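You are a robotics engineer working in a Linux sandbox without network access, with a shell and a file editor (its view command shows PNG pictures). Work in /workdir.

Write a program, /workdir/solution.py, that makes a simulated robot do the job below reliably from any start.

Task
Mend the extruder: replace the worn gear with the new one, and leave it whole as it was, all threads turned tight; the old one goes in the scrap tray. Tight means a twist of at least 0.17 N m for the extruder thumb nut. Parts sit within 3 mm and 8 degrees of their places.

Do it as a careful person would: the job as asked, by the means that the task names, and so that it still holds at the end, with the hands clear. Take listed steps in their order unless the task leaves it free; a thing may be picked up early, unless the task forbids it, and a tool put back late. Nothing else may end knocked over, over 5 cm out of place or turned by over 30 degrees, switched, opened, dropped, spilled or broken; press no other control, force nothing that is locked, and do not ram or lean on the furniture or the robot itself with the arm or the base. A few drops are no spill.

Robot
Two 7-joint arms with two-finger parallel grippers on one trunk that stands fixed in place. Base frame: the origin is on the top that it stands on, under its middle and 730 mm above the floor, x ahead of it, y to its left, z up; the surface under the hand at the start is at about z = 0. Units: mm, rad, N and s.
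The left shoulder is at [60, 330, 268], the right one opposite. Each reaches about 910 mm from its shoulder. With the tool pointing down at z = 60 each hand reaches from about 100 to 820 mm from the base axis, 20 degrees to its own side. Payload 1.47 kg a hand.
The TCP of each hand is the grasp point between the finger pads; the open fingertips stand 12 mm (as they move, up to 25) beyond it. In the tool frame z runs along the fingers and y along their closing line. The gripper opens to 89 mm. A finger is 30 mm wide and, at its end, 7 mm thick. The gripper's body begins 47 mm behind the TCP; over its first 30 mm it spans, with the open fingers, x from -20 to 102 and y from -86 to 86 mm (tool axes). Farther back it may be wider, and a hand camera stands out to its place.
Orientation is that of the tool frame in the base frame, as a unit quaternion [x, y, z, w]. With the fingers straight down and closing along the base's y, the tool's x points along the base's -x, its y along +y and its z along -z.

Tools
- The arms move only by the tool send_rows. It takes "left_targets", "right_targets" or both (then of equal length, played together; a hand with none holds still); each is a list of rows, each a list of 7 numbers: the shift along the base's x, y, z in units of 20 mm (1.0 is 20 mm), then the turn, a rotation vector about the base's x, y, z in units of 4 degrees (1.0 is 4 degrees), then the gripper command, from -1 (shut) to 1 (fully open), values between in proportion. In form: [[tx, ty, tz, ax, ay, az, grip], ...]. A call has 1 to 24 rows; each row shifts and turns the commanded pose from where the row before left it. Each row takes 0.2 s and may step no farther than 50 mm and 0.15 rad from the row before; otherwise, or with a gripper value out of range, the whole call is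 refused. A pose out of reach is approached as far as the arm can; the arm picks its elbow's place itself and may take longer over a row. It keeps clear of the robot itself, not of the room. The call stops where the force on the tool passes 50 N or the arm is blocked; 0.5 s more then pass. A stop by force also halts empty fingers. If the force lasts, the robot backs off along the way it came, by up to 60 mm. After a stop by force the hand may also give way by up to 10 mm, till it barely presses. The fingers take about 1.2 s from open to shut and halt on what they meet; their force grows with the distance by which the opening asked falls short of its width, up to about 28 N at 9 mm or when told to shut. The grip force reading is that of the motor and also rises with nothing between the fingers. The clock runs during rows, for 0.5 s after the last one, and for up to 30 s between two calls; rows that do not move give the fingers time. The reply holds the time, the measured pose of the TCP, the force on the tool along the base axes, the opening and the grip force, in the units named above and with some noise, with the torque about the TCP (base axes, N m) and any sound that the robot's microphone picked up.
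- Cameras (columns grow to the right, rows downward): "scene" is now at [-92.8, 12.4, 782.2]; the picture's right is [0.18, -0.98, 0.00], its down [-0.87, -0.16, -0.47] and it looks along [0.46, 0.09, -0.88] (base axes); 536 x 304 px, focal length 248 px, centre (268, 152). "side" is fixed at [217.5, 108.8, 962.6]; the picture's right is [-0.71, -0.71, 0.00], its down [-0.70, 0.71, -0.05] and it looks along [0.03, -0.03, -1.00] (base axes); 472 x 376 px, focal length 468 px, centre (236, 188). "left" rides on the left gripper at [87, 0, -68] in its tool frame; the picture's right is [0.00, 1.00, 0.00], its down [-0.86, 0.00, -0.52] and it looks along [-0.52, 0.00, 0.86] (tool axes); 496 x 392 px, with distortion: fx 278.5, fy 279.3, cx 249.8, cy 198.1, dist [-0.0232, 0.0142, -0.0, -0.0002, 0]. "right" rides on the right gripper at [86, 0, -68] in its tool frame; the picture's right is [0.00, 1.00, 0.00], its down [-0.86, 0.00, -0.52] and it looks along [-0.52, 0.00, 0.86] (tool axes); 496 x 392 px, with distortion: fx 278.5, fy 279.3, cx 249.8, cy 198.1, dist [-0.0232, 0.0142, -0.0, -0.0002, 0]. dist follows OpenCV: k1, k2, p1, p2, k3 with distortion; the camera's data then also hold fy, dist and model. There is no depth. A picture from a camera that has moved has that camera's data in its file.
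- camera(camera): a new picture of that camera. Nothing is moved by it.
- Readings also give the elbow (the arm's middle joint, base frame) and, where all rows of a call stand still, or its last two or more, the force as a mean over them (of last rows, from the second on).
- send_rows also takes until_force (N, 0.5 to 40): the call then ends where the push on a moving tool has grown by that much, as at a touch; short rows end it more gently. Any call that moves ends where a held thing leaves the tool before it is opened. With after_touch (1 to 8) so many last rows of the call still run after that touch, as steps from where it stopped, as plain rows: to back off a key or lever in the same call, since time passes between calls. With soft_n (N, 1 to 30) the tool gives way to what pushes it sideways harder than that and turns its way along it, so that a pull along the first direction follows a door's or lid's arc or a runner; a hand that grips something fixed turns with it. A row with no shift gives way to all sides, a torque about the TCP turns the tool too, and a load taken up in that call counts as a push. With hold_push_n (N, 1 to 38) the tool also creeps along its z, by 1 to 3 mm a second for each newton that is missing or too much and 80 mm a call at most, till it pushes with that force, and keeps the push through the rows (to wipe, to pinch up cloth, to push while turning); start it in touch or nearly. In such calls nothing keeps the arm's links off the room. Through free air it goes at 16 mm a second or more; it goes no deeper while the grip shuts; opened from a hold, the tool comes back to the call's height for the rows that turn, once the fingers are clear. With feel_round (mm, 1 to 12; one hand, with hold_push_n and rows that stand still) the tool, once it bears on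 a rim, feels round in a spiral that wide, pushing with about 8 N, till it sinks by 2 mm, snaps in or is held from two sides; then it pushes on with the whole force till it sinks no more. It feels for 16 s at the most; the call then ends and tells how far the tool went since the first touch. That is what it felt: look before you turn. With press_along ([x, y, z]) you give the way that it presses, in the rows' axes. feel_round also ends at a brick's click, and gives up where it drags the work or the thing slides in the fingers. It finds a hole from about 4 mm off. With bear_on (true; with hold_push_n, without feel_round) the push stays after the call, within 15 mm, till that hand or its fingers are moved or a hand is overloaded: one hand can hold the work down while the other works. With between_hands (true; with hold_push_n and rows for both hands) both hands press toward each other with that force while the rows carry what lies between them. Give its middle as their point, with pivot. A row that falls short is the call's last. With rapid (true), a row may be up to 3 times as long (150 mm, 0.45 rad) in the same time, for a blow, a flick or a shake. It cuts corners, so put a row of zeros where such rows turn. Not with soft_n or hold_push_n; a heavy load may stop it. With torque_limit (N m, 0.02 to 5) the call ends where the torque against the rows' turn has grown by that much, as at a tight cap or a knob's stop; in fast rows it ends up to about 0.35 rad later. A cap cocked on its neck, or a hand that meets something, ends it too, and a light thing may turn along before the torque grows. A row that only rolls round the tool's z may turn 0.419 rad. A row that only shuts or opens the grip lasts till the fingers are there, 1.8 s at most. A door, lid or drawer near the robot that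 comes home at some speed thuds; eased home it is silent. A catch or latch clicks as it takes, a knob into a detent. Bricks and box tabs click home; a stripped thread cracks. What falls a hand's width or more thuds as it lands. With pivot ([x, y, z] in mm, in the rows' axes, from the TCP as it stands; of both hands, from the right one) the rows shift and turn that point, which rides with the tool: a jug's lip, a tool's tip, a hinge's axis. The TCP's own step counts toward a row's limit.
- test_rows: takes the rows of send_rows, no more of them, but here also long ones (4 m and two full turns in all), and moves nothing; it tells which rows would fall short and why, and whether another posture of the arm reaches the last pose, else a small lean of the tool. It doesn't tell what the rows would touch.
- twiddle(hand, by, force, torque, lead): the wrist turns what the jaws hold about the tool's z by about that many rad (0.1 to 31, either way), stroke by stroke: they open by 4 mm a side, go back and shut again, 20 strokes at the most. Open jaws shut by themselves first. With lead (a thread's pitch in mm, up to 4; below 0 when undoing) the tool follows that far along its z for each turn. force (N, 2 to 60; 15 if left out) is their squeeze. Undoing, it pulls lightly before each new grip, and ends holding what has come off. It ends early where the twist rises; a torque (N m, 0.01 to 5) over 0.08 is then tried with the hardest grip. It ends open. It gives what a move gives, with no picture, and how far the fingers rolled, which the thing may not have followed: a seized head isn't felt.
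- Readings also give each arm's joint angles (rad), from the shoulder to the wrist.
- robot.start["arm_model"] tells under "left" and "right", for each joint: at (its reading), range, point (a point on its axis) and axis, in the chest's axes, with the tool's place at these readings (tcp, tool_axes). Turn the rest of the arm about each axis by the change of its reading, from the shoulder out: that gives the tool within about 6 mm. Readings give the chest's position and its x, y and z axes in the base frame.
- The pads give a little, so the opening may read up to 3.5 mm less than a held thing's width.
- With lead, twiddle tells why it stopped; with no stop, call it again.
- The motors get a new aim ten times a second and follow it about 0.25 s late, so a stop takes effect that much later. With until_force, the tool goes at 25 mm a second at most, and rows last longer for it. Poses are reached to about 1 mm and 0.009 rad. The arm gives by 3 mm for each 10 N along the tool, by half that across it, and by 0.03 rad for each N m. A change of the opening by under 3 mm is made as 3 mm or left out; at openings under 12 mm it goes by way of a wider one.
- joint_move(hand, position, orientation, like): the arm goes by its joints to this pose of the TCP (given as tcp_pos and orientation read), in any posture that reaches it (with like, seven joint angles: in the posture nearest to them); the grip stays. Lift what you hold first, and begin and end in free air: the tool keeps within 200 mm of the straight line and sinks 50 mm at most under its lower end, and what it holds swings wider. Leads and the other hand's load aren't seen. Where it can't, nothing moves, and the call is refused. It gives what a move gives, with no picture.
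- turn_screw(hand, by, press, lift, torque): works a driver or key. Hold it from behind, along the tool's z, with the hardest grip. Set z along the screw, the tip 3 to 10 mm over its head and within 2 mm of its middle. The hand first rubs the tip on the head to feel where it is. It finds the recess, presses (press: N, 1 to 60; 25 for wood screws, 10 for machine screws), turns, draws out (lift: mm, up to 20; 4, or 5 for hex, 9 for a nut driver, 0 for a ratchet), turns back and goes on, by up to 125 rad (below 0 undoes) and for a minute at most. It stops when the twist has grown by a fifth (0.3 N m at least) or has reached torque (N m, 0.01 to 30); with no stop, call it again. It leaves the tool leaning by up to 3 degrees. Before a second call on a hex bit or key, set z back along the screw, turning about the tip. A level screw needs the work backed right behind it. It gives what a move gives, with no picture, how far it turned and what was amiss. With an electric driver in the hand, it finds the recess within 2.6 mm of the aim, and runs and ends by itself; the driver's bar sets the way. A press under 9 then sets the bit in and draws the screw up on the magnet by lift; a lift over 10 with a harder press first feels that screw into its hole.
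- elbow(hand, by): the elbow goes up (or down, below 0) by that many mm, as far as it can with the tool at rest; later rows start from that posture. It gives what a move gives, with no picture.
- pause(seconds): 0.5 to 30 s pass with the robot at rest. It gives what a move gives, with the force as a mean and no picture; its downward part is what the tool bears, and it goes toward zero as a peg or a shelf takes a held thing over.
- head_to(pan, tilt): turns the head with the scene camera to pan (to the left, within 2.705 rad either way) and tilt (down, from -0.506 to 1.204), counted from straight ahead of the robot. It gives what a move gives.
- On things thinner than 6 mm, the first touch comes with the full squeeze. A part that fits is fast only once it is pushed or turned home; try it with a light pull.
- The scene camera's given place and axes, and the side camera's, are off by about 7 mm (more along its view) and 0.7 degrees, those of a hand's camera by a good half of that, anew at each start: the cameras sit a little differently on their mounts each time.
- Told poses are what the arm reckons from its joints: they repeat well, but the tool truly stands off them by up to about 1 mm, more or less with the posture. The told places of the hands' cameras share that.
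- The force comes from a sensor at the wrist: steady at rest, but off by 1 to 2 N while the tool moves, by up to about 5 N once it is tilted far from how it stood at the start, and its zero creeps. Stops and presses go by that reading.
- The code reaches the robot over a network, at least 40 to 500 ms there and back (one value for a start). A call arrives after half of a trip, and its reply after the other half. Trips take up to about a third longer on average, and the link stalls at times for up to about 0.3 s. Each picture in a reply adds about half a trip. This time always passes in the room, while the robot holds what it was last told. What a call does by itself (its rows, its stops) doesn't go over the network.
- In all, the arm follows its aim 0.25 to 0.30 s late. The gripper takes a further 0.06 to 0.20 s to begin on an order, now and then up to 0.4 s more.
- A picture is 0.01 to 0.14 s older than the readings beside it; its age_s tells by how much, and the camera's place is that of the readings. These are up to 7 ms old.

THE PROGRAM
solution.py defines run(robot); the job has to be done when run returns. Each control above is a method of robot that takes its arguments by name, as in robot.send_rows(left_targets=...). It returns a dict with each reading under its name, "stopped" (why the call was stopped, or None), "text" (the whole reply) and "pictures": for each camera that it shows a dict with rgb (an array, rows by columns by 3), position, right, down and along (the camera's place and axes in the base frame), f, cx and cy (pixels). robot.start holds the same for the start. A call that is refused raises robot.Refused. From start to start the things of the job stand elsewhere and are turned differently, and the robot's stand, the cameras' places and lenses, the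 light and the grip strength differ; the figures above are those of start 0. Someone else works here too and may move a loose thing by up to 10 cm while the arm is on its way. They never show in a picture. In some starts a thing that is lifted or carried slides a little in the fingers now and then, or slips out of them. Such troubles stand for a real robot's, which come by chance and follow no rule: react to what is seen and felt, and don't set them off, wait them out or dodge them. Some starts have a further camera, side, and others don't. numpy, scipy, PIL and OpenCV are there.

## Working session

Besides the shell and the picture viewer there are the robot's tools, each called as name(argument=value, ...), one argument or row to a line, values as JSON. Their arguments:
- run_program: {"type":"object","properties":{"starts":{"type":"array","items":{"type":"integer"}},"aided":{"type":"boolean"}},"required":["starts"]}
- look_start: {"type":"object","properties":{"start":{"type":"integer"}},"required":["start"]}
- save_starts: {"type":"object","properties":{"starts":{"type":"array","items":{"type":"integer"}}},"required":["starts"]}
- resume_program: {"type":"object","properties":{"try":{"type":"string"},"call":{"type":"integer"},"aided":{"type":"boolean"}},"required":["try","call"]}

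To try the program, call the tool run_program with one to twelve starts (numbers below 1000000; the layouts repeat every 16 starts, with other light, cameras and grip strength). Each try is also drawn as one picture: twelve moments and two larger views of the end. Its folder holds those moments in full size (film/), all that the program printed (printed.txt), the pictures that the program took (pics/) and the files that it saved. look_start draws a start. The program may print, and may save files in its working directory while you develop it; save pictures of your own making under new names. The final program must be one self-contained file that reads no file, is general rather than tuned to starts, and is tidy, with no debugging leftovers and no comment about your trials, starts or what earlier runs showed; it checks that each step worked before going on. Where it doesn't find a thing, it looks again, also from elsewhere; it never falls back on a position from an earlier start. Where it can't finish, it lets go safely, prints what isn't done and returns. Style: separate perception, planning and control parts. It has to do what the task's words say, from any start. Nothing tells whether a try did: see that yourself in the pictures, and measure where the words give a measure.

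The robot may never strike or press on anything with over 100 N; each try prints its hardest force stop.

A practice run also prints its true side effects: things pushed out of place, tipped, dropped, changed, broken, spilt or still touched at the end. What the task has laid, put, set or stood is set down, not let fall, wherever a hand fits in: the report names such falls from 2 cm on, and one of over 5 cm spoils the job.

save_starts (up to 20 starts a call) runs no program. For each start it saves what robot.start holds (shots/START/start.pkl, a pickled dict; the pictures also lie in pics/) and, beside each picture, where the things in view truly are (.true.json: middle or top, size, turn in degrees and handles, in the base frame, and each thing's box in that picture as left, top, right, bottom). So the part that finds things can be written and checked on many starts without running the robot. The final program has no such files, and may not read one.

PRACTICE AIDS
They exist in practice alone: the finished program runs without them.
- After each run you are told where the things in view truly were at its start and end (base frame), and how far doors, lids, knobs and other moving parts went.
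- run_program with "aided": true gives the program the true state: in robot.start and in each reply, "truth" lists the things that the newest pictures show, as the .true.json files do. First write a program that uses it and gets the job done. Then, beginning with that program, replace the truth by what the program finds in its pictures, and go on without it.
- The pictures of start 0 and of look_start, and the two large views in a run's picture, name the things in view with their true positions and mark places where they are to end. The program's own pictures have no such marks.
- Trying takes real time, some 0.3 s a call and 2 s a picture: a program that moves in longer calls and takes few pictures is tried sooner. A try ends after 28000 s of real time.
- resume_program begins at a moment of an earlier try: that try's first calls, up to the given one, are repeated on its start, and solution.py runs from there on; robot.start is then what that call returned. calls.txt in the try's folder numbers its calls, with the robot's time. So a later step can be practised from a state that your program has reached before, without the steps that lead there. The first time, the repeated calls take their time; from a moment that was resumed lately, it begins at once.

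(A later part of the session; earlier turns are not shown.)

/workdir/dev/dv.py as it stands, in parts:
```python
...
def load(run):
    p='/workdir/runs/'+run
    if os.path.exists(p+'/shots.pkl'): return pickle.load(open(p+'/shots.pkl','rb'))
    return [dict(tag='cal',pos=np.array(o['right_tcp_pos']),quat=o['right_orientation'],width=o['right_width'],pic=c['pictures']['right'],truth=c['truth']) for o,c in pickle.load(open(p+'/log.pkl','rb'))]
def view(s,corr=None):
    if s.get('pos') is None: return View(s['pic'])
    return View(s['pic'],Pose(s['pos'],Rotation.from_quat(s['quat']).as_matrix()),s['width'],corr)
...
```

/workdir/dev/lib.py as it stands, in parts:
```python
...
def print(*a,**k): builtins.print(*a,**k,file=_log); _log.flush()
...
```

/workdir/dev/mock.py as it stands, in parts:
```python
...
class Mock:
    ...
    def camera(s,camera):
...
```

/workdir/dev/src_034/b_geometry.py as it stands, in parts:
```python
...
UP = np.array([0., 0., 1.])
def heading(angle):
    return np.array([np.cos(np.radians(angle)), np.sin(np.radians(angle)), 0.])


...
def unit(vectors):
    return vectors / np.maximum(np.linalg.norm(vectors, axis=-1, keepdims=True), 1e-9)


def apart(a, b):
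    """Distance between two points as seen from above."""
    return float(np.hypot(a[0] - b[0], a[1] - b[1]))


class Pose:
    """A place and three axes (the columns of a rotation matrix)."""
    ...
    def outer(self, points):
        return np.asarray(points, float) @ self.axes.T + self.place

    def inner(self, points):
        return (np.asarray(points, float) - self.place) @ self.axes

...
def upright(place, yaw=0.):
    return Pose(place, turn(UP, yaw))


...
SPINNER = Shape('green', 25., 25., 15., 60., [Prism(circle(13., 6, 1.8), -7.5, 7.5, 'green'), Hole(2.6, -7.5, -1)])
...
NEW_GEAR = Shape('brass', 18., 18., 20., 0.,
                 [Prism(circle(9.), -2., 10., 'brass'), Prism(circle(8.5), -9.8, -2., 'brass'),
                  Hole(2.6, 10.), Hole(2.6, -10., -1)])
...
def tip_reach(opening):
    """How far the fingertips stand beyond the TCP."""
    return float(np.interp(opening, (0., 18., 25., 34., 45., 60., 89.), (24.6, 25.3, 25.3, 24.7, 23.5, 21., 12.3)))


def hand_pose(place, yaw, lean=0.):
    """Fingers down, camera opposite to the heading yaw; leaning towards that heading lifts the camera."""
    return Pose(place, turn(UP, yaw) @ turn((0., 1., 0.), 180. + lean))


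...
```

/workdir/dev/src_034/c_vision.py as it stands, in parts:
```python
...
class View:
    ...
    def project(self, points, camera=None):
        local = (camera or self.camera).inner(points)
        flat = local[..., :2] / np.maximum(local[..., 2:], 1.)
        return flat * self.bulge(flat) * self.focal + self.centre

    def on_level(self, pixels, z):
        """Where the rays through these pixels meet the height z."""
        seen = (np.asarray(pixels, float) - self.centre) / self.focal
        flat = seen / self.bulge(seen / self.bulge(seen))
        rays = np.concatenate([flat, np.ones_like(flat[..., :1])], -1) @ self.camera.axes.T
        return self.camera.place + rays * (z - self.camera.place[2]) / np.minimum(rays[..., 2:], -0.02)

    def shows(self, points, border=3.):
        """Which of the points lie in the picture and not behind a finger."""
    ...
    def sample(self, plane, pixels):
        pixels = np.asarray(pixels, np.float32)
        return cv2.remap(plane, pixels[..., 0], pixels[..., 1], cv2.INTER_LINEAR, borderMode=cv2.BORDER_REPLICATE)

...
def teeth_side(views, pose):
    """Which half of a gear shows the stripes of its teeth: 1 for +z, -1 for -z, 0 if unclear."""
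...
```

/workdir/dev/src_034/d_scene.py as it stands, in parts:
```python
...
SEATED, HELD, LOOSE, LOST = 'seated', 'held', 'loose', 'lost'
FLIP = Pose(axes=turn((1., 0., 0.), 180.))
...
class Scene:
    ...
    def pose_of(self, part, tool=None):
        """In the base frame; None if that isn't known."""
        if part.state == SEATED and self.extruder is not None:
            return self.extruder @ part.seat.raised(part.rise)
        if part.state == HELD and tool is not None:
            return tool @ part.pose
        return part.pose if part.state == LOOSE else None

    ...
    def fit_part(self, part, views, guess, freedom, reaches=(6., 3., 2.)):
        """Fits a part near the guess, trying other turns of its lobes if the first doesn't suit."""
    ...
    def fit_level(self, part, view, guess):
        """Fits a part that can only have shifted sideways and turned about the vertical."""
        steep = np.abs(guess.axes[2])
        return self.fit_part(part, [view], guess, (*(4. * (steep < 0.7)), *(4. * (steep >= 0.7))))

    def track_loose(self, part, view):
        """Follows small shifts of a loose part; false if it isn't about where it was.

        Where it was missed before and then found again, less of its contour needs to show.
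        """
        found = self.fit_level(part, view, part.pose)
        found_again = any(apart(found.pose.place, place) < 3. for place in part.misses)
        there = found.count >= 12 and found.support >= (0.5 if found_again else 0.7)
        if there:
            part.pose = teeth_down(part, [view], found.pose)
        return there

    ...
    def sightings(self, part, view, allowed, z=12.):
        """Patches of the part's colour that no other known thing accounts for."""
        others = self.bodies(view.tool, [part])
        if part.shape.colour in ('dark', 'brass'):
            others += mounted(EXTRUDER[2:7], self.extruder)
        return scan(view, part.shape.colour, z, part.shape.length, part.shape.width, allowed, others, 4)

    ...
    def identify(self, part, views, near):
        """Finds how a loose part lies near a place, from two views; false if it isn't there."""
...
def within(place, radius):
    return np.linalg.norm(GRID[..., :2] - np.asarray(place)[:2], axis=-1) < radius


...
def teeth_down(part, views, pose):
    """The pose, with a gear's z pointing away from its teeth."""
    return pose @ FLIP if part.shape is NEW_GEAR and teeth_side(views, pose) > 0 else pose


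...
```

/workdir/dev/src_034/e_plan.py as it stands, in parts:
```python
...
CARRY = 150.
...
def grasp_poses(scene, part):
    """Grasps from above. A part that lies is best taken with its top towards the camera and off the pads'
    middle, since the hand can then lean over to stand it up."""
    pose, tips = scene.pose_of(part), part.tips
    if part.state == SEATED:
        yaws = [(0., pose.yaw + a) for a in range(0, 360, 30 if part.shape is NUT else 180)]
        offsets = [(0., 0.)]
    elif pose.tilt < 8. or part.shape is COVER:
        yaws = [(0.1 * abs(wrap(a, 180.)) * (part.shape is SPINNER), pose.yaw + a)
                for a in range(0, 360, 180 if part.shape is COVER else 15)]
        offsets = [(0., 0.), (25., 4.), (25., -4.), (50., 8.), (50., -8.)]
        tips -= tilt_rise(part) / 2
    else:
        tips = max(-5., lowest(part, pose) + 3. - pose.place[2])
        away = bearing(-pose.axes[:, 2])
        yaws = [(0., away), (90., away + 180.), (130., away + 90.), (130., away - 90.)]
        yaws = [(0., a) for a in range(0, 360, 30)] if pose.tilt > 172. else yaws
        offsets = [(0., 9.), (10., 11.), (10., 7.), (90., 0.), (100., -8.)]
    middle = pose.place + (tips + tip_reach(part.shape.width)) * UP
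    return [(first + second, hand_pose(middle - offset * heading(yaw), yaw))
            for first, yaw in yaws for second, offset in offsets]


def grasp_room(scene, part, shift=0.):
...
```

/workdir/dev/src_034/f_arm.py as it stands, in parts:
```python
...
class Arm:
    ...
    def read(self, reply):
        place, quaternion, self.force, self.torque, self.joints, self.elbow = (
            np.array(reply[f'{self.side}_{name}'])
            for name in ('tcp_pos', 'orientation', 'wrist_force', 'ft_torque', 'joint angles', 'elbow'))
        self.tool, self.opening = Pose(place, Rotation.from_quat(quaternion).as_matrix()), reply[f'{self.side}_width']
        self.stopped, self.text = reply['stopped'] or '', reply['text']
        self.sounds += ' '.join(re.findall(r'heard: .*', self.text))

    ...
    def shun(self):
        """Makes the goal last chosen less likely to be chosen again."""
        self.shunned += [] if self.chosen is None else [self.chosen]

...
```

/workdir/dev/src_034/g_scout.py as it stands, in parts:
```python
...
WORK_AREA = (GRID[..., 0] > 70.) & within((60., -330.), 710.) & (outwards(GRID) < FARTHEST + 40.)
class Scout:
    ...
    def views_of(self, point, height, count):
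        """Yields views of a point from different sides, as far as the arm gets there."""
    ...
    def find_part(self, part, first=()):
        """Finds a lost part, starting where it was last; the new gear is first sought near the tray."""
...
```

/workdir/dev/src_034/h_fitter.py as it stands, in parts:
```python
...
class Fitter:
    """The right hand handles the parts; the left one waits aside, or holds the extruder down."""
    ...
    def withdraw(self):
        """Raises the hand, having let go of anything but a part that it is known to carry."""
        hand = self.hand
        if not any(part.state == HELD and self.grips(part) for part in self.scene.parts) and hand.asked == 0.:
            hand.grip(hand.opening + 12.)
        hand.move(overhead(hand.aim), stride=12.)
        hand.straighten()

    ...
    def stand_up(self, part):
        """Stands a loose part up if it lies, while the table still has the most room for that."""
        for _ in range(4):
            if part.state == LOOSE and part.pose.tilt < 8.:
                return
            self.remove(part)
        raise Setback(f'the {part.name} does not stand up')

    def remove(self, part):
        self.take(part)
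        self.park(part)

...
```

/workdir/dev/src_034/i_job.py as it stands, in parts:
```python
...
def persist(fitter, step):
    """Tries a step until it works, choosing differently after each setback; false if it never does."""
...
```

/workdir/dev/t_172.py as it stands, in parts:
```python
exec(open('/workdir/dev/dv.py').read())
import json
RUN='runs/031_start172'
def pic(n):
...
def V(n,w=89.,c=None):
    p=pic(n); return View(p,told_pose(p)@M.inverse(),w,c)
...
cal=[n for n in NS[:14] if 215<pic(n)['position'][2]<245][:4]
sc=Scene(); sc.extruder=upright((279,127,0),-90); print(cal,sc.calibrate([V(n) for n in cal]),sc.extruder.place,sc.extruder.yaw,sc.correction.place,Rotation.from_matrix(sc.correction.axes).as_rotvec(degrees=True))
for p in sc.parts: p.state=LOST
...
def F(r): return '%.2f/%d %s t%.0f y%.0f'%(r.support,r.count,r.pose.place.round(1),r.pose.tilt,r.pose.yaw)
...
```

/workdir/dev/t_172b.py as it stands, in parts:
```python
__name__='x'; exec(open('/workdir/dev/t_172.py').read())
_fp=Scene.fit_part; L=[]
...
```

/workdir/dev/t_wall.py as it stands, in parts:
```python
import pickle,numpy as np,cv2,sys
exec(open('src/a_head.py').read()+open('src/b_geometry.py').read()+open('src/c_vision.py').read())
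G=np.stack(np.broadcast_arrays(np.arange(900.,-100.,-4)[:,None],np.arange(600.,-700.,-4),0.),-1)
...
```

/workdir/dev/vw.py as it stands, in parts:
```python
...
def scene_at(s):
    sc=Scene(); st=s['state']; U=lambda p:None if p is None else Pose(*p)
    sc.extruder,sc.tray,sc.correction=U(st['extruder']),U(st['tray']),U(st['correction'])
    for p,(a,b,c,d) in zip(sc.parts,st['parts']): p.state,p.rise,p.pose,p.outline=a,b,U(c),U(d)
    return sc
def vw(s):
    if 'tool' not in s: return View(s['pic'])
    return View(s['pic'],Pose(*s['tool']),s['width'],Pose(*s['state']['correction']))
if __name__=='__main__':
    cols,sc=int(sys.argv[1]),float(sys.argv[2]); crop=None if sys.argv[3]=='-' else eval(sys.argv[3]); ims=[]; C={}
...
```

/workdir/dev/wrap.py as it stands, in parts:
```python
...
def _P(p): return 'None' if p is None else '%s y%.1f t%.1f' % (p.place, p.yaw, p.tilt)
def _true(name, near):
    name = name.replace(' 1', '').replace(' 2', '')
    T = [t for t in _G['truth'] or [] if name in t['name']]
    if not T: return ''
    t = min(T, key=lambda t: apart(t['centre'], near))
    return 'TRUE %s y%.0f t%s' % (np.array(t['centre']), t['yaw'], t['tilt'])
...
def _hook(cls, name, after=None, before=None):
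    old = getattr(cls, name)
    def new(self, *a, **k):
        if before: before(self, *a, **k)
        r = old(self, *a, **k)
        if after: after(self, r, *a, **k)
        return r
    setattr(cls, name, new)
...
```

```bash
cd /workdir; cat dev/dv.py | head -20; cat > dev/t_bore.py <<'P'
__name__='x'; exec(open('/workdir/dev/vw.py').read())
import json
def contrast(view, pose):
    sight = unit(pose.inner(view.camera.place)); side = int(np.sign(sight[2]))
    steps = np.arange(-8., 8.1, 0.5); x, y = np.meshgrid(steps, steps); radius = np.hypot(x, y)
    face = pose.outer(np.stack([x, y, np.full_like(x, side * SPINNER.height / 2)], -1))
    light = cv2.blur(np.log(view.sample(view.image, view.project(face)).sum(-1) + 10.), (5, 5))
    shown = view.shows(face[radius < 7.]).mean()
    return side, abs(sight[2]), np.linalg.norm(pose.place - view.camera.place), shown, np.median(light[(radius > 5.) & (radius < 8.)]) - light[radius < 2.5].min()
R=[]
for f in sorted(glob.glob('runs/0[123]*/views.pkl')):
    if f.split('/')[1][:3] in('010',): continue
    D=pickle.load(open(f,'rb'))['shots']
    for i,s in enumerate(D):
        if 'tool' not in s or len(s['state']['parts'][0])!=4 or 'correction' not in s['state']: continue
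        sc=scene_at(s); sp=sc.spinner
        if sp.state not in (LOOSE,HELD): continue
        tool=Pose(*s['tool']); pose=sc.pose_of(sp,tool)
        if np.linalg.norm(pose.place-tool.place)>160 or apart(pose.place,tool.place)>30: continue
        s['pic']['rgb']=cv2.imdecode(s['pic']['rgb'],1); v=vw(s)
        r=sc.fit_level(sp,v,pose)
        if r.good: R.append((f.split('/')[1],i,sp.state,round(pose.tilt),*contrast(v,r.pose)))
print(len(R)); c=np.array([r[-1] for r in R]); print(np.percentile(c,[0,50,90,99,100]).round(3).tolist())
for r in sorted(R,key=lambda r:-r[-1])[:14]: print(r[:5],'%.2f %.0f %.2f %.3f'%r[5:])
P
cat > dev/t_190.py <<'P'
s=open('/workdir/dev/t_172.py').read().split("if __name__")[0].replace('031_start172','034_start190').replace('upright((279,127,0),-90)','upright((188,143,0),-139)'); exec(s)
exec(open('/workdir/dev/t_bore.py').read().split('R=[]')[0].split('import json')[1])
sp=sc.spinner
if __name__=='__main__':
  v=[V(140,89.,C),V(144,89.,C)]
  q=sc.sightings(sp,v[1],WORK_AREA); print([p.place for p in q])
  print(sc.identify(sp,v,q[0].place),sp.pose.place,sp.pose.axes[:,2])
  for n,w in ((137,89.),(140,89.),(144,89.),(148,37.),(151,37.),(156,24.)):
    v=V(n,w,C); r=sc.fit_level(sp,v,sp.pose); print(n,F(r),np.round(contrast(v,r.pose),2).tolist())
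  for n,w in ((171,37.),(816,37.),(820,37.),(822,37.),(827,24.),(851,37.),(856,37.),(858,37.),(863,24.),(924,37.),(930,89.),(933,89.),(936,89.),(940,37.),(942,37.),(947,24.),(1000,37.),(1008,37.),(1010,37.),(1015,24.)):
    v=V(n,w,C); sp.state=LOST; q=sc.sightings(sp,v,within(v.tool.place,70.))
    if not q: print(n,'none'); continue
    r=sc.fit_part(sp,[v],upright(v.on_level(v.project(q[0].place),7.5)),(4,4,0,0,0,8),(12,8,5,3,2)); print(n,F(r),np.round(contrast(v,r.pose),2).tolist())
P
(time python3 dev/t_bore.py) 2>&1 | tail -22 & python3 dev/t_190.py 2>&1 | tail -32; wait
```

```text
import pickle,glob,sys,os,time
src=''.join(open(f).read()+'\n\n' for f in sorted(glob.glob('/workdir/src/[a-z]_*.py')))
exec(compile(src,'solution','exec'))
np.set_printoptions(suppress=True,precision=2,linewidth=200)
def load(run):
    p='/workdir/runs/'+run
    if os.path.exists(p+'/shots.pkl'): return pickle.load(open(p+'/shots.pkl','rb'))
    return [dict(tag='cal',pos=np.array(o['right_tcp_pos']),quat=o['right_orientation'],width=o['right_width'],pic=c['pictures']['right'],truth=c['truth']) for o,c in pickle.load(open(p+'/log.pkl','rb'))]
def view(s,corr=None):
    if s.get('pos') is None: return View(s['pic'])
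    return View(s['pic'],Pose(s['pos'],Rotation.from_quat(s['quat']).as_matrix()),s['width'],corr)
def truth(s,name):
    return [t for t in s['truth'] if name in t['name']]
def draw(v,edges=None,pose=None,sc=3,crop=None,tag='',fingers=False,pts=None):
    im=np.uint8(v.image.clip(0,255))[...,::-1]; im=cv2.resize(im,None,fx=sc,fy=sc,interpolation=cv2.INTER_CUBIC)
    P=lambda q:tuple(int(round(x)) for x in (np.array(q)+0.5)*sc-0.5)
    if edges is not None:
        px=v.project(pose.outer(edges.points)); m=edges.misses(pose)
        for q,f,d in zip(px,edges.found,m):
            cv2.circle(im,P(q),1,(0,255,0) if abs(d)<1.2 else (255,0,255),-1)
[52, 58, 64, 70] True [188.99 143.8   -0.  ] -138.37663715576386 [-2.3   0.69  0.53] [-0.06  0.08  0.01]
[array([348., 152.,  12.])]
True [347.61 151.47  13.09] [0.91 0.41 0.02]
137 1.00/66 [347.9 150.6  13. ] t89 y105 [-1.0, 0.04, 352.8, 1.0, 0.14]
140 1.00/66 [348.3 151.1  13. ] t89 y109 [1.0, 0.25, 221.47, 1.0, 0.31]
144 1.00/66 [346.9 151.8  13.1] t89 y104 [-1.0, 0.22, 222.33, 1.0, 0.0]
148 1.00/66 [347.8 151.8  13.1] t89 y109 [1.0, 0.43, 225.66, 1.0, 0.7]
151 1.00/66 [348.4 152.   13.1] t89 y109 [1.0, 0.64, 152.01, 1.0, 1.35]
156 1.00/34 [348.7 152.   13.1] t89 y110 [1.0, 0.74, 128.64, 1.0, 1.51]
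171 1.00/66 [371.3  92.1   7.5] t0 y-13 [1.0, 0.98, 169.13, 1.0, 2.89]
816 none
820 1.00/66 [371.4  92.2   7.5] t0 y-10 [1.0, 0.93, 226.51, 1.0, 1.96]
822 1.00/66 [371.4  92.    7.5] t0 y-13 [1.0, 0.81, 146.85, 1.0, 2.25]
827 0.94/31 [371.9  91.8   7.5] t0 y44 [1.0, 0.72, 123.15, 1.0, 1.69]
851 1.00/66 [280.6  57.7   7.5] t0 y-1 [1.0, 0.82, 150.37, 1.0, 2.88]
856 1.00/66 [280.8  57.3   7.5] t0 y-1 [1.0, 0.93, 227.52, 1.0, 1.89]
858 1.00/66 [280.8  57.3   7.5] t0 y-1 [1.0, 0.81, 147.06, 1.0, 1.96]
863 1.00/36 [281.2  57.2   7.5] t0 y-2 [1.0, 0.72, 122.99, 1.0, 1.4]
924 1.00/66 [267.2  44.6   7.5] t0 y-11 [1.0, 0.83, 148.33, 1.0, 2.29]
930 1.00/66 [267.3  44.6   7.5] t0 y-5 [1.0, 0.93, 344.35, 1.0, 1.21]
933 1.00/66 [266.9  44.4   7.5] t0 y-7 [1.0, 0.93, 227.25, 1.0, 1.95]
936 1.00/66 [267.1  45.    7.5] t0 y-8 [1.0, 0.93, 227.18, 1.0, 2.06]
940 1.00/66 [267.5  45.    7.5] t0 y-10 [1.0, 0.91, 230.58, 1.0, 2.06]
942 0.98/66 [266.8  44.9   7.5] t0 y-11 [1.0, 0.79, 152.79, 1.0, 2.92]
947 0.83/36 [266.6  44.9   7.5] t0 y-4 [1.0, 0.68, 131.31, 1.0, 2.81]
1000 1.00/66 [331.  100.    7.5] t0 y-12 [1.0, 0.99, 166.93, 1.0, -0.02]
1008 1.00/66 [330.8 100.    7.5] t0 y-12 [1.0, 0.93, 226.79, 1.0, 0.01]
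1010 1.00/66 [331.2  99.6   7.5] t0 y-15 [1.0, 0.81, 147.13, 1.0, 0.01]
1015 1.00/36 [331.5 100.1   7.5] t0 y-12 [1.0, 0.71, 122.65, 1.0, -0.06]
335
[-0.131, 0.014, 0.129, 0.208, 0.231]
('012_start30', 67, 'held', 0, 1) 0.73 117 1.00 0.231
('017_start36', 67, 'loose', 0, 1) 0.79 144 1.00 0.214
('016_start38', 14, 'held', 0, 1) 0.74 127 1.00 0.211
('017_start40', 78, 'held', 0, 1) 0.70 130 1.00 0.210
('012_start24', 64, 'held', 0, 1) 0.72 123 1.00 0.205
('026_start102', 85, 'held', 0, 1) 0.72 124 1.00 0.199
('026_start102', 86, 'held', 0, 1) 0.72 124 1.00 0.198
('016_start45', 74, 'loose', 0, 1) 0.81 152 1.00 0.198
('012_start24', 63, 'held', 0, 1) 0.72 125 1.00 0.197
('012_start24', 62, 'held', 0, 1) 0.72 125 1.00 0.187
('026_start101', 76, 'loose', 0, 1) 0.80 151 1.00 0.186
('026_start98', 87, 'held', 0, 1) 0.71 124 1.00 0.185
('016_start45', 77, 'held', 0, 1) 0.70 127 1.00 0.185
('017_start36', 72, 'loose', 0, 1) 0.80 143 1.00 0.185

real	1m2.926s
user	1m1.913s
sys	0m1.669s
```

```bash
cd /workdir; sed -n 212,261p src/b_geometry.py; sed -n 1,118p src/e_plan.py; sed -n 17,175p src/f_arm.py
```

```text
            Prism(rectangle(52., 52.), 12., 24.),
            Prism(rectangle(43., 43.), 24., 54.),
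            Prism(rectangle(14., 68.), 58., 64., at=(-17., -14.)),
            Prism(rectangle(12., 16.), 58., 76., at=LEVER_KNOB[:2]),
            Prism(rectangle(6., 30.), 61., 68., at=(-7., 28.)),
            *[Prism(circle(3.), 58., SHAFT_TOP, at=(x, 0.)) for x in (0., *STUDS)],
            *[Prism(circle(5.5), 58., 80., at=(x, 0.)) for x in STUDS]]


def mounted(pieces, pose=None):
    return [(piece, pose or Pose()) for piece in pieces]


TRUNK = [Prism(circle(45.), 0., 600.), *[Prism(circle(65.), 0., 330., at=(60., y)) for y in (330., -330.)]]
WRIST = np.array([0., 0., -245.])
WRIST_OFFSET = 76.
WRIST_SWEEP = np.vstack([WRIST + np.c_[circle(WRIST_OFFSET + 58. * np.cos(angle)), np.full(48, 58. * np.sin(angle))]
                         for angle in np.radians([-60., -30., 0., 30., 60., 90.])])
HAND_BULK = Prism(rectangle(220., 180.), -340., -25., at=(30., 0.))


def tip_reach(opening):
    """How far the fingertips stand beyond the TCP."""
    return float(np.interp(opening, (0., 18., 25., 34., 45., 60., 89.), (24.6, 25.3, 25.3, 24.7, 23.5, 21., 12.3)))


def hand_pose(place, yaw, lean=0.):
    """Fingers down, camera opposite to the heading yaw; leaning towards that heading lifts the camera."""
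    return Pose(place, turn(UP, yaw) @ turn((0., 1., 0.), 180. + lean))


def hand_yaw(tool):
    return bearing(tool.axes[:, 1]) - 90.


@lru_cache
def finger_pieces(opening):
    """Both fingers with their links, in the tool's axes."""
    tip = tip_reach(opening)
    steps = ((7.5, -18., 0.), (13., -45., -17.), (27., -60., -41.), (45., -75., -55.))
    return [Prism(rectangle(29., thickness), tip + back, tip + front, at=(0., side * (opening + thickness) / 2))
            for side in (1., -1.) for thickness, back, front in steps]


@lru_cache
def hand_pieces(opening):
    """The whole hand, in the tool's axes."""
    body = Prism(rectangle(44., min(opening + 100., 172.)), -77., -47.)
    camera = Prism(rectangle(104., 60.), -100., -47., at=(52., 0.))
    return [*finger_pieces(opening), body, camera, Prism(circle(50.), -260., -77.)]
# ======================================================================================
# Planning: routes, and choices of poses for a hand as lists of (cost, pose)
# ======================================================================================

CARRY = 150.
ABOVE_ALL = 320.
FARTHEST = 520.


@lru_cache
def hand_points(opening):
    """Points all over the hand, in the tool's axes; closest together on the fingertips."""
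    points = []
    for piece in hand_pieces(opening):
        spacing = 3. if piece.top > 0. else 12.
        ring = piece.outline[::int(spacing / 3)]
        for z in np.linspace(piece.bottom, piece.top, int(min(piece.top - piece.bottom, 90.) / (spacing + 2.)) + 2):
            points.append(np.c_[ring, np.full(len(ring), z)])
        for share in (0.3, 0.65):
            points.append(np.c_[share * ring + (1 - share) * ring.mean(0), np.full(len(ring), piece.top)])
    return np.vstack(points)


def room(scene, points, solids):
    """How far the points stay from the table and the solids, and how far also from what is only mapped.

    Heights are known best and count fourfold. Clutter, whose height is unknown, counts as a steep heap.
    """
    ground = scene.ground
    z, to_clutter = points[:, 2], ground.at(ground.to_clutter, points)
    sure = 4. * z.min()
    for piece, pose in [*solids, *mounted(TRUNK)]:
        near = points[np.linalg.norm(points - pose.outer(piece.middle), axis=1) < piece.radius + 15.]
        sure = piece.distance(pose.inner(near)).min(initial=sure)
    boards = np.maximum(ground.at(ground.to_wood, points), 4. * (z - BOARD_TOP))
    heaps = np.maximum(to_clutter, (z - np.minimum(25. - 2. * to_clutter, 260.)) / 2)
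    return sure, min(sure, boards.min(), heaps.min())


def gaps(scene, tool, opening, solids):
    return room(scene, tool.outer(hand_points(round(opening))), solids)


def wrist_risk(scene, tool):
    """What a lean costs for bringing the wrist's joint, which may stand out to any side, down near things."""
    points = tool.outer(WRIST_SWEEP)
    low = points[points[:, 2] < CARRY]
    gap = room(scene, low.clip([-np.inf, -np.inf, 15.]), scene.solids())[1] if len(low) else np.inf
    return 4. * min(max(20. - gap, 0.), 30.)


def with_risk(scene, options, opening, solids, wanted=12., least=-2.):
    """Adds to each cost what the lack of room costs, and leaves out the poses that would hit a solid."""
    rooms = [gaps(scene, pose, opening, solids) for _, pose in options]
    return [(cost + (12. * max(1. - likely / wanted, 0.)) ** 2, pose)
            for (cost, pose), (sure, likely) in zip(options, rooms) if sure > least]


def outwards(points):
    """How far points lie out from the robot, ahead of it or to its right."""
    return np.hypot(points[..., 0], np.minimum(points[..., 1], 0.))


def overreach(tool, opening):
    """How far the hand stands out past the working space, where walls and furniture aren't mapped."""
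    corners = np.vstack([piece.corners for piece in hand_pieces(round(opening))])
    return max(outwards(tool.outer(corners)).max() - FARTHEST, 0.)


def strain(tool, opening, shoulder, least_span):
    """What a pose costs for overreaching, for stretching the arm, for folding it till its elbow swings out,
    or for leaning towards the shoulder till the wrist's joint, which lies beside the tool's axis, hangs low."""
    wrist = tool.outer(WRIST)
    span, level_span = np.linalg.norm(wrist - shoulder), apart(wrist, shoulder)
    joint_height = wrist[2] + WRIST_OFFSET * tool.axes[:, 2] @ heading(bearing(shoulder - wrist))
    return ((overreach(tool, opening) / 4.) ** 2 + ((span - np.clip(span, least_span, 600.)) / 10.) ** 2
            + (max(0.75 * least_span - level_span, 0.) / 10.) ** 2 + (max(88. - joint_height, 0.) / 1.5) ** 2)


def overhead(pose, height=CARRY):
    return pose.at_height(max(pose.place[2], height))


def rolls(start, angle, step=94.):
    """Poses that turn a hand with its fingers down by that angle about the vertical."""
    return [start.spun(-part) for part in np.linspace(0., angle, int(abs(angle) / step) + 2)[1:]]


def swing(shoulder, start, end):
    """How far the whole arm turns about its shoulder between two places."""
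    return wrap(bearing(end - shoulder) - bearing(start - shoulder))


def routes(scene, start, goal, twist, opening, shoulder, other_hand, cramped):
    """Ways up, across and down, with the wrist's twist made at the goal, at the start or at a hub."""
    solids = [*scene.solids(), (HAND_BULK, other_hand)]
    least = min(5., *(gaps(scene, overhead(end), opening, solids)[1] for end in (start, goal)))
    farthest = max(overreach(end, opening) for end in (start, goal)) + 30.
    for height in (CARRY, ABOVE_ALL):
        first, last = overhead(start, height), overhead(goal, height)
        hub = np.array([340., 0.3 * shoulder[1], max(first.place[2], 200.)])
        for place in sorted((last.place, first.place, hub), key=cramped):
            turning = hand_pose(place, hand_yaw(start) + swing(shoulder, start.place, place))
            route = [first, turning, *rolls(turning, twist), last, goal]
            passed = [pose for a, b in zip(route, route[1:-1]) for pose in steps(a, b, 40., 30.)]
            if all(gaps(scene, pose, opening, solids)[1] >= least and overreach(pose, opening) <= farthest
                   for pose in passed):
                yield route


def steps(start, end, stride, rate=None):
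    """Even steps from pose to pose; the hand may roll about its own z faster than it turns otherwise."""
    shift = end.place - start.place
    spin = Rotation.from_matrix(start.axes.T @ end.axes).as_rotvec(degrees=True)
    rolling = np.linalg.norm(shift) < 0.2 and np.linalg.norm(spin[:2]) < 0.01
    count = int(max(np.linalg.norm(shift) / stride, np.linalg.norm(spin) / (rate or (23.6 if rolling else 8.3)))) + 1
    return [Pose(start.place + share * shift, start.nudged([0., 0., 0., *(share * spin)]).axes)
            for share in np.arange(1, count + 1) / count]
class Arm:
    """Moves one hand along poses. aim is the pose last commanded, and tool the one measured."""

    def __init__(self, robot, side, least_span):
        self.robot, self.side, self.least_span = robot, side, least_span
        self.partner, self.sounds = None, ''
        self.read(robot.start)
        self.aim, self.asked = self.tool, self.opening
        model = robot.start['arm_model'][side]
        self.shoulder = np.add(robot.start['chest position'], model['point'][0])
        self.sense = -np.sign(self.tool.axes[:, 2] @ model['axis'][-1])
        self.shunned, self.chosen, self.bumps = [], None, []

    def read(self, reply):
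        place, quaternion, self.force, self.torque, self.joints, self.elbow = (
            np.array(reply[f'{self.side}_{name}'])
            for name in ('tcp_pos', 'orientation', 'wrist_force', 'ft_torque', 'joint angles', 'elbow'))
        self.tool, self.opening = Pose(place, Rotation.from_quat(quaternion).as_matrix()), reply[f'{self.side}_width']
        self.stopped, self.text = reply['stopped'] or '', reply['text']
        self.sounds += ' '.join(re.findall(r'heard: .*', self.text))

    @property
    def wound(self):
        """How far the wrist stands from its middle, anticlockwise as seen from above."""
        return self.sense * np.degrees(self.joints[-1])

    def rows(self, poses):
        """The rows that lead through the poses, in whole tenths of a millimetre, and where they end."""
        rows, last = [], self.aim
        for pose in poses:
            shift = np.round(pose.place - last.place, 1)
            spin = Rotation.from_matrix(pose.axes @ last.axes.T).as_rotvec(degrees=True)
            rows.append([float(v) for v in (*(shift / 20.), *(spin / 4.), np.clip(self.asked / 44.5 - 1., -1., 1.))])
            last = Pose(last.place + shift, pose.axes)
        return {f'{self.side}_targets': rows}, last

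    def reach(self, poses):
        """How many of the poses the arm would get to, one after the other."""
        short = re.search(r'fall short: rows? (\d+)', self.robot.test_rows(**self.rows(poses)[0])['text'])
        return int(short.group(1)) - 1 if short else len(poses)

    def send(self, poses, **options):
        """Plays the poses as rows; false if the arm stopped or fell short."""
        for first in range(0, len(poses), 24):
            rows, end = self.rows(poses[first:first + 24])
            self.read(self.robot.send_rows(**rows, **options))
            if "lies on the row's line" in self.text:
                way = unit(end.place - self.aim.place)
                self.aim = Pose(self.aim.place + way * (way @ (self.tool.place - self.aim.place)), end.axes)
                return False
            if self.stopped or 'out of reach' in self.text or 'hold_push_n' in options:
                self.aim = self.tool
                return False
            self.aim = end
        return True

    def way(self, poses, stride):
        legs = zip((self.aim, *poses), poses)
        return [pose for a, b in legs if a.differs(b) > 0.05 for pose in steps(a, b, stride)]

    def move(self, *poses, stride=45., **options):
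        return self.send(self.way(poses, stride), **options)

    def halted(self):
        return Setback(f'the {self.side} hand was stopped on its way ({self.stopped or "out of reach"})')

    def check_links(self):
        """Makes sure that the arm leant on nothing in the last move; if it did, the place is noted."""
        if re.search(f'{self.side} [a-z ]+ leant on', self.text):
            self.bumps.append(self.tool)
            raise Setback(f'the {self.side} arm leant on something')

    def go(self, *poses, stride=45., **options):
        """A move that nothing ought to stop."""
        through = self.move(*poses, stride=stride, **options)
        self.check_links()
        if not through:
            raise self.halted()

    def cramped(self, place):
        return apart(place, self.shoulder) < 0.75 * self.least_span

    def follow(self, route, stride):
        """Goes along a route, in short stages where the elbow tends to swing out."""
        way = self.way(route, stride)
        awkward = any(pose.tilt < 125. or self.cramped(pose.place) for pose in way)
        stage = 3 if awkward else 24
        for first in range(0, len(way), stage):
            if not self.send(way[first:first + stage]):
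                self.retreat(way)
            if awkward:
                self.raise_elbow()

    def retreat(self, way):
        """Gives up a way; if the arm has met something, it notes the place and goes back as it came."""
        setback = self.halted()
        if re.search('blocked|force', self.stopped):
            self.bumps.append(self.tool)
            got = np.argmin([pose.differs(self.tool) for pose in way])
            self.move(*map(overhead, way[:got][::-1]), stride=20.)
        raise setback

    def raise_elbow(self):
        """With the hand in free air, brings the elbow back up if it has swung out."""
        sideways = heading(bearing(self.tool.outer(WRIST) - self.shoulder) + 90.)
        if self.tool.place[2] > CARRY - 5. and abs((self.elbow - self.shoulder) @ sideways) > 110.:
            self.read(self.robot.elbow(hand=self.side, by=300.))
            self.aim = self.tool

    def straighten(self):
        """With the hand upright in free air, puts the arm right if it has swung out or wound round."""
        if self.tool.tilt < 170. or self.tool.place[2] < CARRY - 5.:
            return
        here, ahead = self.aim, bearing(self.tool.place - self.shoulder)
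        self.raise_elbow()
        if abs(self.joints[2]) > 1.5 and self.move(overhead(here, ABOVE_ALL + 30.), stride=20.):
            with suppress(self.robot.Refused):
                self.read(self.robot.joint_move(
                    hand=self.side, position=self.tool.place.tolist(),
                    orientation=Rotation.from_matrix(self.tool.axes).as_quat().tolist(),
                    like=[float(np.radians(ahead)), 0., 0., 2., 0., 1.2, float(self.joints[-1])]))
                self.aim = self.tool
        self.move(here, stride=20.)

    def true_to(self, goal):
        """The aim that makes up for how far sideways the tool now hangs off its aim."""
        return goal.shifted(((self.aim.place - self.tool.place) * [1., 1., 0.]).clip(-1.5, 1.5))

    def grip(self, opening):
        self.asked = opening
        self.send([self.aim])

    def roll(self, angle, rate=23.6, rise=0., **options):
        """Rolls anticlockwise as seen from above; returns how far the hand turned, and whether it got through."""
        wound, yaw = self.wound, hand_yaw(self.tool)
        shares = np.linspace(0., 1., int(abs(angle) / rate) + 2)[1:]
        through = self.send([self.aim.spun(-share * angle).raised(share * rise) for share in shares], **options)
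        roughly = self.wound - wound
        return roughly + wrap(hand_yaw(self.tool) - yaw - roughly), through

    def roll_limits(self):
        """How far the wrist can be wound either way, so that the hand can stay at this place and rise from it."""
        limits = []
        for way in (-1., 1.):
            room = max(155. - way * self.wound, 0.)
            poses = rolls(self.aim, way * room, 15.)
            reached = min(self.reach(poses), self.reach([overhead(pose) for pose in (self.aim, *poses)]) - 1)
            limits.append(self.wound + way * room * (1. if reached == len(poses) else max(reached - 1, 0) / len(poses)))
        return limits

    def wound_at(self, goal):
        """How the wrist would be wound at the goal."""
        turned = hand_yaw(goal) - hand_yaw(self.aim)
        return wrap(self.wound + turned - swing(self.shoulder, self.aim.place, goal.place))

    def travel(self, scene, options, stop=overhead):
        """Takes the cheapest pose that the arm can reach, goes as far as stop(pose), and returns the pose."""
        def cost(option):
            wound = self.wound_at(option[1])
```

```bash
cd /workdir; python3 - <<'P'
import re
def sub(f,a,b,n=1):
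    s=open(f).read(); assert s.count(a)>=1,(f,a); open(f,'w').write(s.replace(a,b))
s=open('src/c_vision.py').read().rstrip('\n')+'''


def bore_side(views, pose):
    """Which face of the spinner has the dark bore in its middle: 1 for +z, -1 for -z, 0 if unclear."""
    facing, view = max(((unit(pose.inner(view.camera.place))[2], view) for view in views), key=lambda p: abs(p[0]))
    x, y = np.meshgrid(np.arange(-8., 8.1, 0.5), np.arange(-8., 8.1, 0.5))
    side, radius = int(np.sign(facing)), np.hypot(x, y)
    face = pose.outer(np.stack([x, y, np.full_like(x, side * SPINNER.height / 2)], -1))
    if abs(facing) < 0.5 or not view.shows(face[radius < 7.]).all():
        return 0
    light = cv2.blur(np.log(view.sample(view.image, view.project(face)).sum(-1) + 10.), (5, 5))
    darker = np.median(light[(radius > 5.) & (radius < 8.)]) - light[radius < 2.5].min()
    return side * (int(darker > 0.65) - int(darker < 0.3))
'''
open('src/c_vision.py','w').write(s)
sub('src/d_scene.py','''    """The pose, with a gear's z pointing away from its teeth."""
    return pose @ FLIP if part.shape is NEW_GEAR and teeth_side(views, pose) > 0 else pose
''','''    """The pose, with z pointing away from a gear's teeth or the spinner's bore."""
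    underside = {NEW_GEAR: teeth_side, SPINNER: bore_side}.get(part.shape)
    return pose @ FLIP if underside and underside(views, pose) > 0 else pose
''')
sub('src/d_scene.py','teeth_down','right_end_up')
sub('src/e_plan.py','''    middle, since the hand can then lean over to stand it up."""
    pose, tips = scene.pose_of(part), part.tips
''','''    middle, since the hand can then lean over to stand it up. To turn one over, the hand starts leaning back."""
    pose, tips, lean = scene.pose_of(part), part.tips, 0.
''')
sub('src/e_plan.py','''        yaws = [(0., a) for a in range(0, 360, 30)] if pose.tilt > 172. else yaws
        offsets = [(0., 9.), (10., 11.), (10., 7.), (90., 0.), (100., -8.)]
    middle = pose.place + (tips + tip_reach(part.shape.width)) * UP
    return [(first + second, hand_pose(middle - offset * heading(yaw), yaw))
''','''        offsets = [(0., 9.), (10., 11.), (10., 7.), (90., 0.), (100., -8.)]
        if pose.tilt > 172.:
            yaws, tips, lean = [(0., a) for a in range(0, 360, 30)], tips + 1., -7.
    middle, back_to_tcp = pose.place + tips * UP, Pose((0., 0., -tip_reach(part.shape.width)))
    return [(first + second, hand_pose(middle - offset * heading(yaw), yaw, lean) @ back_to_tcp)
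''')
P
sed -n 175,234p src/f_arm.py
cat > dev/t_nutflip.py <<'P'
# ---- dev only: turn a nut upside down, then let the program recover it
def _job(robot):
    fitter = Fitter(robot); sc = fitter.scene; nut = sc.nuts[0]
    for step in (fitter.prepare, lambda: fitter.remove(sc.spinner), lambda: fitter.remove(nut)): persist(fitter, step)
    print('MARK call', _G['call'])
    global grasp_poses, set_down_poses
    gp, sp = grasp_poses, set_down_poses
    def as_flipped(scene, part, *a):
        keep = part.pose; part.pose = keep @ FLIP
        try: return (sp if a else gp)(scene, part, *a)
        finally: part.pose = keep
    grasp_poses = set_down_poses = as_flipped
    for i in range(4):
        try: fitter.remove(nut)
        except Setback as e: print('turning over:', e); fitter.hand.shun(); fitter.withdraw()
        if nut.state != LOOSE: continue
        if nut.pose.axes[:, 2] @ _G['let'].axes[:, 2] < 0: print('CONFUSED'); nut.pose = nut.pose @ FLIP
        print('over', _G['call'], _P(nut.pose), _true(nut.name, nut.pose.place))
        print('views', [len(_S) - 1 for v in fitter.scout.views_of(nut.pose.place, CARRY, 3)])
        if nut.pose.tilt > 160: break
    grasp_poses, set_down_poses = gp, sp
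    nut.state = LOST; fitter.scout.find_part(nut)
    print('MARK found', _G['call'], _P(nut.pose), _true(nut.name, nut.pose.place))
    print('back', persist(fitter, lambda: fitter.stand_up(nut)), _P(nut.pose), _true(nut.name, nut.pose.place))
_run = _job
TRIES = 4
_hook(Fitter, 'set_down', lambda s, r, p, g: (_G.update(let=p.pose), print('let go', _P(p.pose))))
_hook(Fitter, 'park', lambda s, r, p: print('parked', p.name, _P(p.pose), _true(p.name, p.pose.place)))
P
./build.sh dev/wrap.py; timeout 300 python3 dev/mock.py lying=1 pull=20 drop=6 2>&1 | tail -7; ./build.sh dev/wrap.py dev/t_nutflip.py
```

```text
            wound = self.wound_at(option[1])
            return (option[0] + 0.03 * abs(wound - self.wound) + max(abs(wound) - 125., 0.) + self.dislike(option[1])
                    + strain(option[1], self.opening, self.shoulder, self.least_span))

        for _, goal in sorted(options, key=cost)[:40]:
            twist = self.wound_at(stop(goal)) - self.wound
            for route in routes(scene, self.aim, stop(goal), twist, self.opening, self.shoulder, self.partner.tool,
                                self.cramped):
                reached = self.reach([*route, goal])
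                if reached > len(route):
                    self.chosen = goal
                    self.follow(route, 15. if overreach(goal, self.opening) > 25. else 45.)
                    self.straighten()
                    if self.tool.differs(self.aim) > 2.5:
                        self.aim = self.tool
                        self.go(route[-1])
                    return goal
                if reached >= len(route) - 1:
                    break
        self.make_room()
        raise NoWay(f'the {self.side} hand finds no clear way to its goal')

    def make_room(self):
        """If the hand is clear of the work but can't rise freely, moves it away from the other arm."""
        if self.tool.place[2] > CARRY - 18. and not self.reach([overhead(self.aim, ABOVE_ALL)]):
            away = heading(bearing(self.tool.place - self.partner.shoulder))
            self.move(overhead(self.aim.shifted(70. * away)), stride=12., until_force=5.)

    def shun(self):
        """Makes the goal last chosen less likely to be chosen again."""
        self.shunned += [] if self.chosen is None else [self.chosen]

    def dislike(self, goal):
        """What a goal costs for being like one that was shunned, or near a place where the arm met something."""
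        turns = [abs(wrap(hand_yaw(goal) - hand_yaw(pose))) for pose in self.shunned]
        repeats = [goal.differs(pose) < 20. for pose in self.shunned]
        nearness = [max(120. - apart(goal.outer(WRIST), bump.outer(WRIST)), 0.) for bump in self.bumps]
        return 6. * sum(angle < 25. for angle in turns) + 40. * sum(repeats) + 3. * sum(nearness)

    def bear_down(self, force):
        """From a touch, sinks in small steps until the hand pushes that hard; the push then stays."""
        zero = self.force[2]
        for _ in range(16):
            self.go(self.aim.raised(-0.7))
            if self.force[2] - zero > force:
                return
        raise Setback(f'the {self.side} hand finds nothing firm to bear on')

    def pull(self, most, zero):
        """Draws upwards in small steps; true once that goes freely, false if it takes more than most."""
        start, load = self.tool, 0.
        for _ in range(30):
            self.go(self.aim.raised(np.clip(0.25 * (most - load), 0.6, 2.5)))
            load, risen = zero - self.force[2], self.tool.place[2] - start.place[2]
            if risen > 2.5 and load < min(most, 4.):
                return True
            if load > most or risen > 5.:
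                break
        self.go(self.aim.at_height(start.place[2]), stride=1.5)
        return False
2126 lines
329 Setback: the right hand was stopped on its way (the held thing left the tool).
509 The thumb nut 1 is tight at 0.24 N m.
599 The thumb nut 2 is tight at 0.24 N m.
627 The extruder is mended.
cpu 33 calls 516 pics 92
[('spinner', 'seated', 0), ('thumb nut 1', 'seated', np.float64(-0.01)), ('thumb nut 2', 'seated', np.float64(-0.01)), ('cover', 'seated', 0.0), ('worn gear', 'loose', 0.0), ('new gear', 'seated', 0.0)] 627.8000000000042
2156 lines
```

run_program(
  starts=[9],
  aided=true,
)

```text
start 9: the program ran to its end; ended at 374 s after 253 calls; force stops 0; side effects: none; picture: runs/035_start9/film.png
truly, at the start (base frame, mm): extruder motor middle [279.0, 127.0, 50.0], turned -90.0 degrees; new gear middle [311.0, -40.0, 19.0], turned -47.0 degrees; extruder cover middle [279.0, 127.0, 84.0], turned -90.0 degrees; extruder thumb nut middle [279.0, 163.0, 94.0], turned -90.0 degrees; extruder thumb nut middle [279.0, 91.0, 94.0], turned -90.0 degrees; shaft spinner middle [279.0, 127.0, 98.0], turned -90.0 degrees; scrap top [295.0, -117.0, 13.0], turned -47.0 degrees; scrap tray middle [295.0, -117.0, 20.0], turned -47.0 degrees; spares kit board middle [318.0, -123.0, 9.0], turned -90.0 degrees; extruder leaflet middle [579.0, 127.0, 133.0], turned -90.0 degrees; fixings kit board middle [298.0, 378.0, 10.0], turned -90.0 degrees; teal t-shirt middle [317.0, -378.0, 42.0], its own corners (two of the hem, then the upper outer ends) [[222.0, -388.0, 2.0], [338.0, -365.0, 1.0], [222.0, -452.0, 10.0], [240.0, -314.0, 3.0]], the middle of its top edge [401.0, -430.0, 10.0], 11% lying open
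truly, at the end (base frame, mm): extruder motor middle [279.0, 127.0, 50.0], turned -90.0 degrees; new gear middle [311.0, -40.0, 19.0], turned -47.0 degrees; extruder cover middle [279.0, 127.0, 84.0], turned -90.0 degrees; extruder thumb nut middle [279.0, 163.0, 94.0], turned -90.0 degrees; extruder thumb nut middle [396.0, 45.0, 7.0], turned -39.0 degrees; shaft spinner middle [400.0, 111.0, 8.0], turned -61.0 degrees; worn gear middle [279.0, 127.0, 68.0], turned -90.0 degrees; scrap top [295.0, -117.0, 13.0], turned -47.0 degrees; extruder leaflet middle [579.0, 127.0, 133.0], turned -90.0 degrees; scrap tray middle [295.0, -117.0, 20.0], turned -47.0 degrees; spares kit board middle [318.0, -123.0, 9.0], turned -90.0 degrees; orange cloth middle [299.0, 609.0, 13.0], its own corners [[205.0, 715.0, 1.0], [213.0, 515.0, 1.0], [399.0, 520.0, 1.0], [372.0, 700.0, 8.0]], 40% lying open; fixings kit board middle [298.0, 378.0, 10.0], turned -90.0 degrees; teal t-shirt middle [317.0, -378.0, 42.0], its own corners (two of the hem, then the upper outer ends) [[222.0, -388.0, 2.0], [338.0, -365.0, 1.0], [222.0, -452.0, 10.0], [240.0, -314.0, 3.0]], the middle of its top edge [401.0, -430.0, 10.0], 11% lying open
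122 let go [400.3 110.6   7.5] y-60.3 t0.0
122 parked spinner [400.3 110.6   7.5] y-60.1 t0.0 TRUE [400. 111.   8.] y-61 t0
241 let go [400.5  50.9   6.5] y89.0 t0.0
241 parked thumb nut 1 [400.6  49.3   6.5] y87.4 t0.0 TRUE [401.  50.   7.] y16 t0
241 MARK call 153
277 let go [399.6  50.5  11.7] y46.8 t75.1
294 parked thumb nut 1 [399.   47.   12.6] y11.4 t90.6 TRUE [399.  47.  12.] y0 t90
294 over 190 [399.   47.   12.6] y11.4 t90.6 TRUE [399.  47.  12.] y0 t90
303 views [30, 31, 32]
340 let go [399.6  50.2  12.2] y-78.2 t149.1
354 parked thumb nut 1 [396.4  44.6   6.5] y54.4 t0.0 TRUE [396.  45.   7.] y-39 t180
354 CONFUSED
354 over 234 [396.4  44.6   6.5] y54.4 t180.0 TRUE [396.  45.   7.] y-39 t180
364 views [41, 42, 43]
373 MARK found 253 [396.2  44.7   6.5] y-5.5 t0.0 TRUE [396.  45.   7.] y-39 t180
373 back True [396.2  44.7   6.5] y-5.5 t0.0 TRUE [396.  45.   7.] y-39 t180
cpu 23 calls 253 pics 47
```

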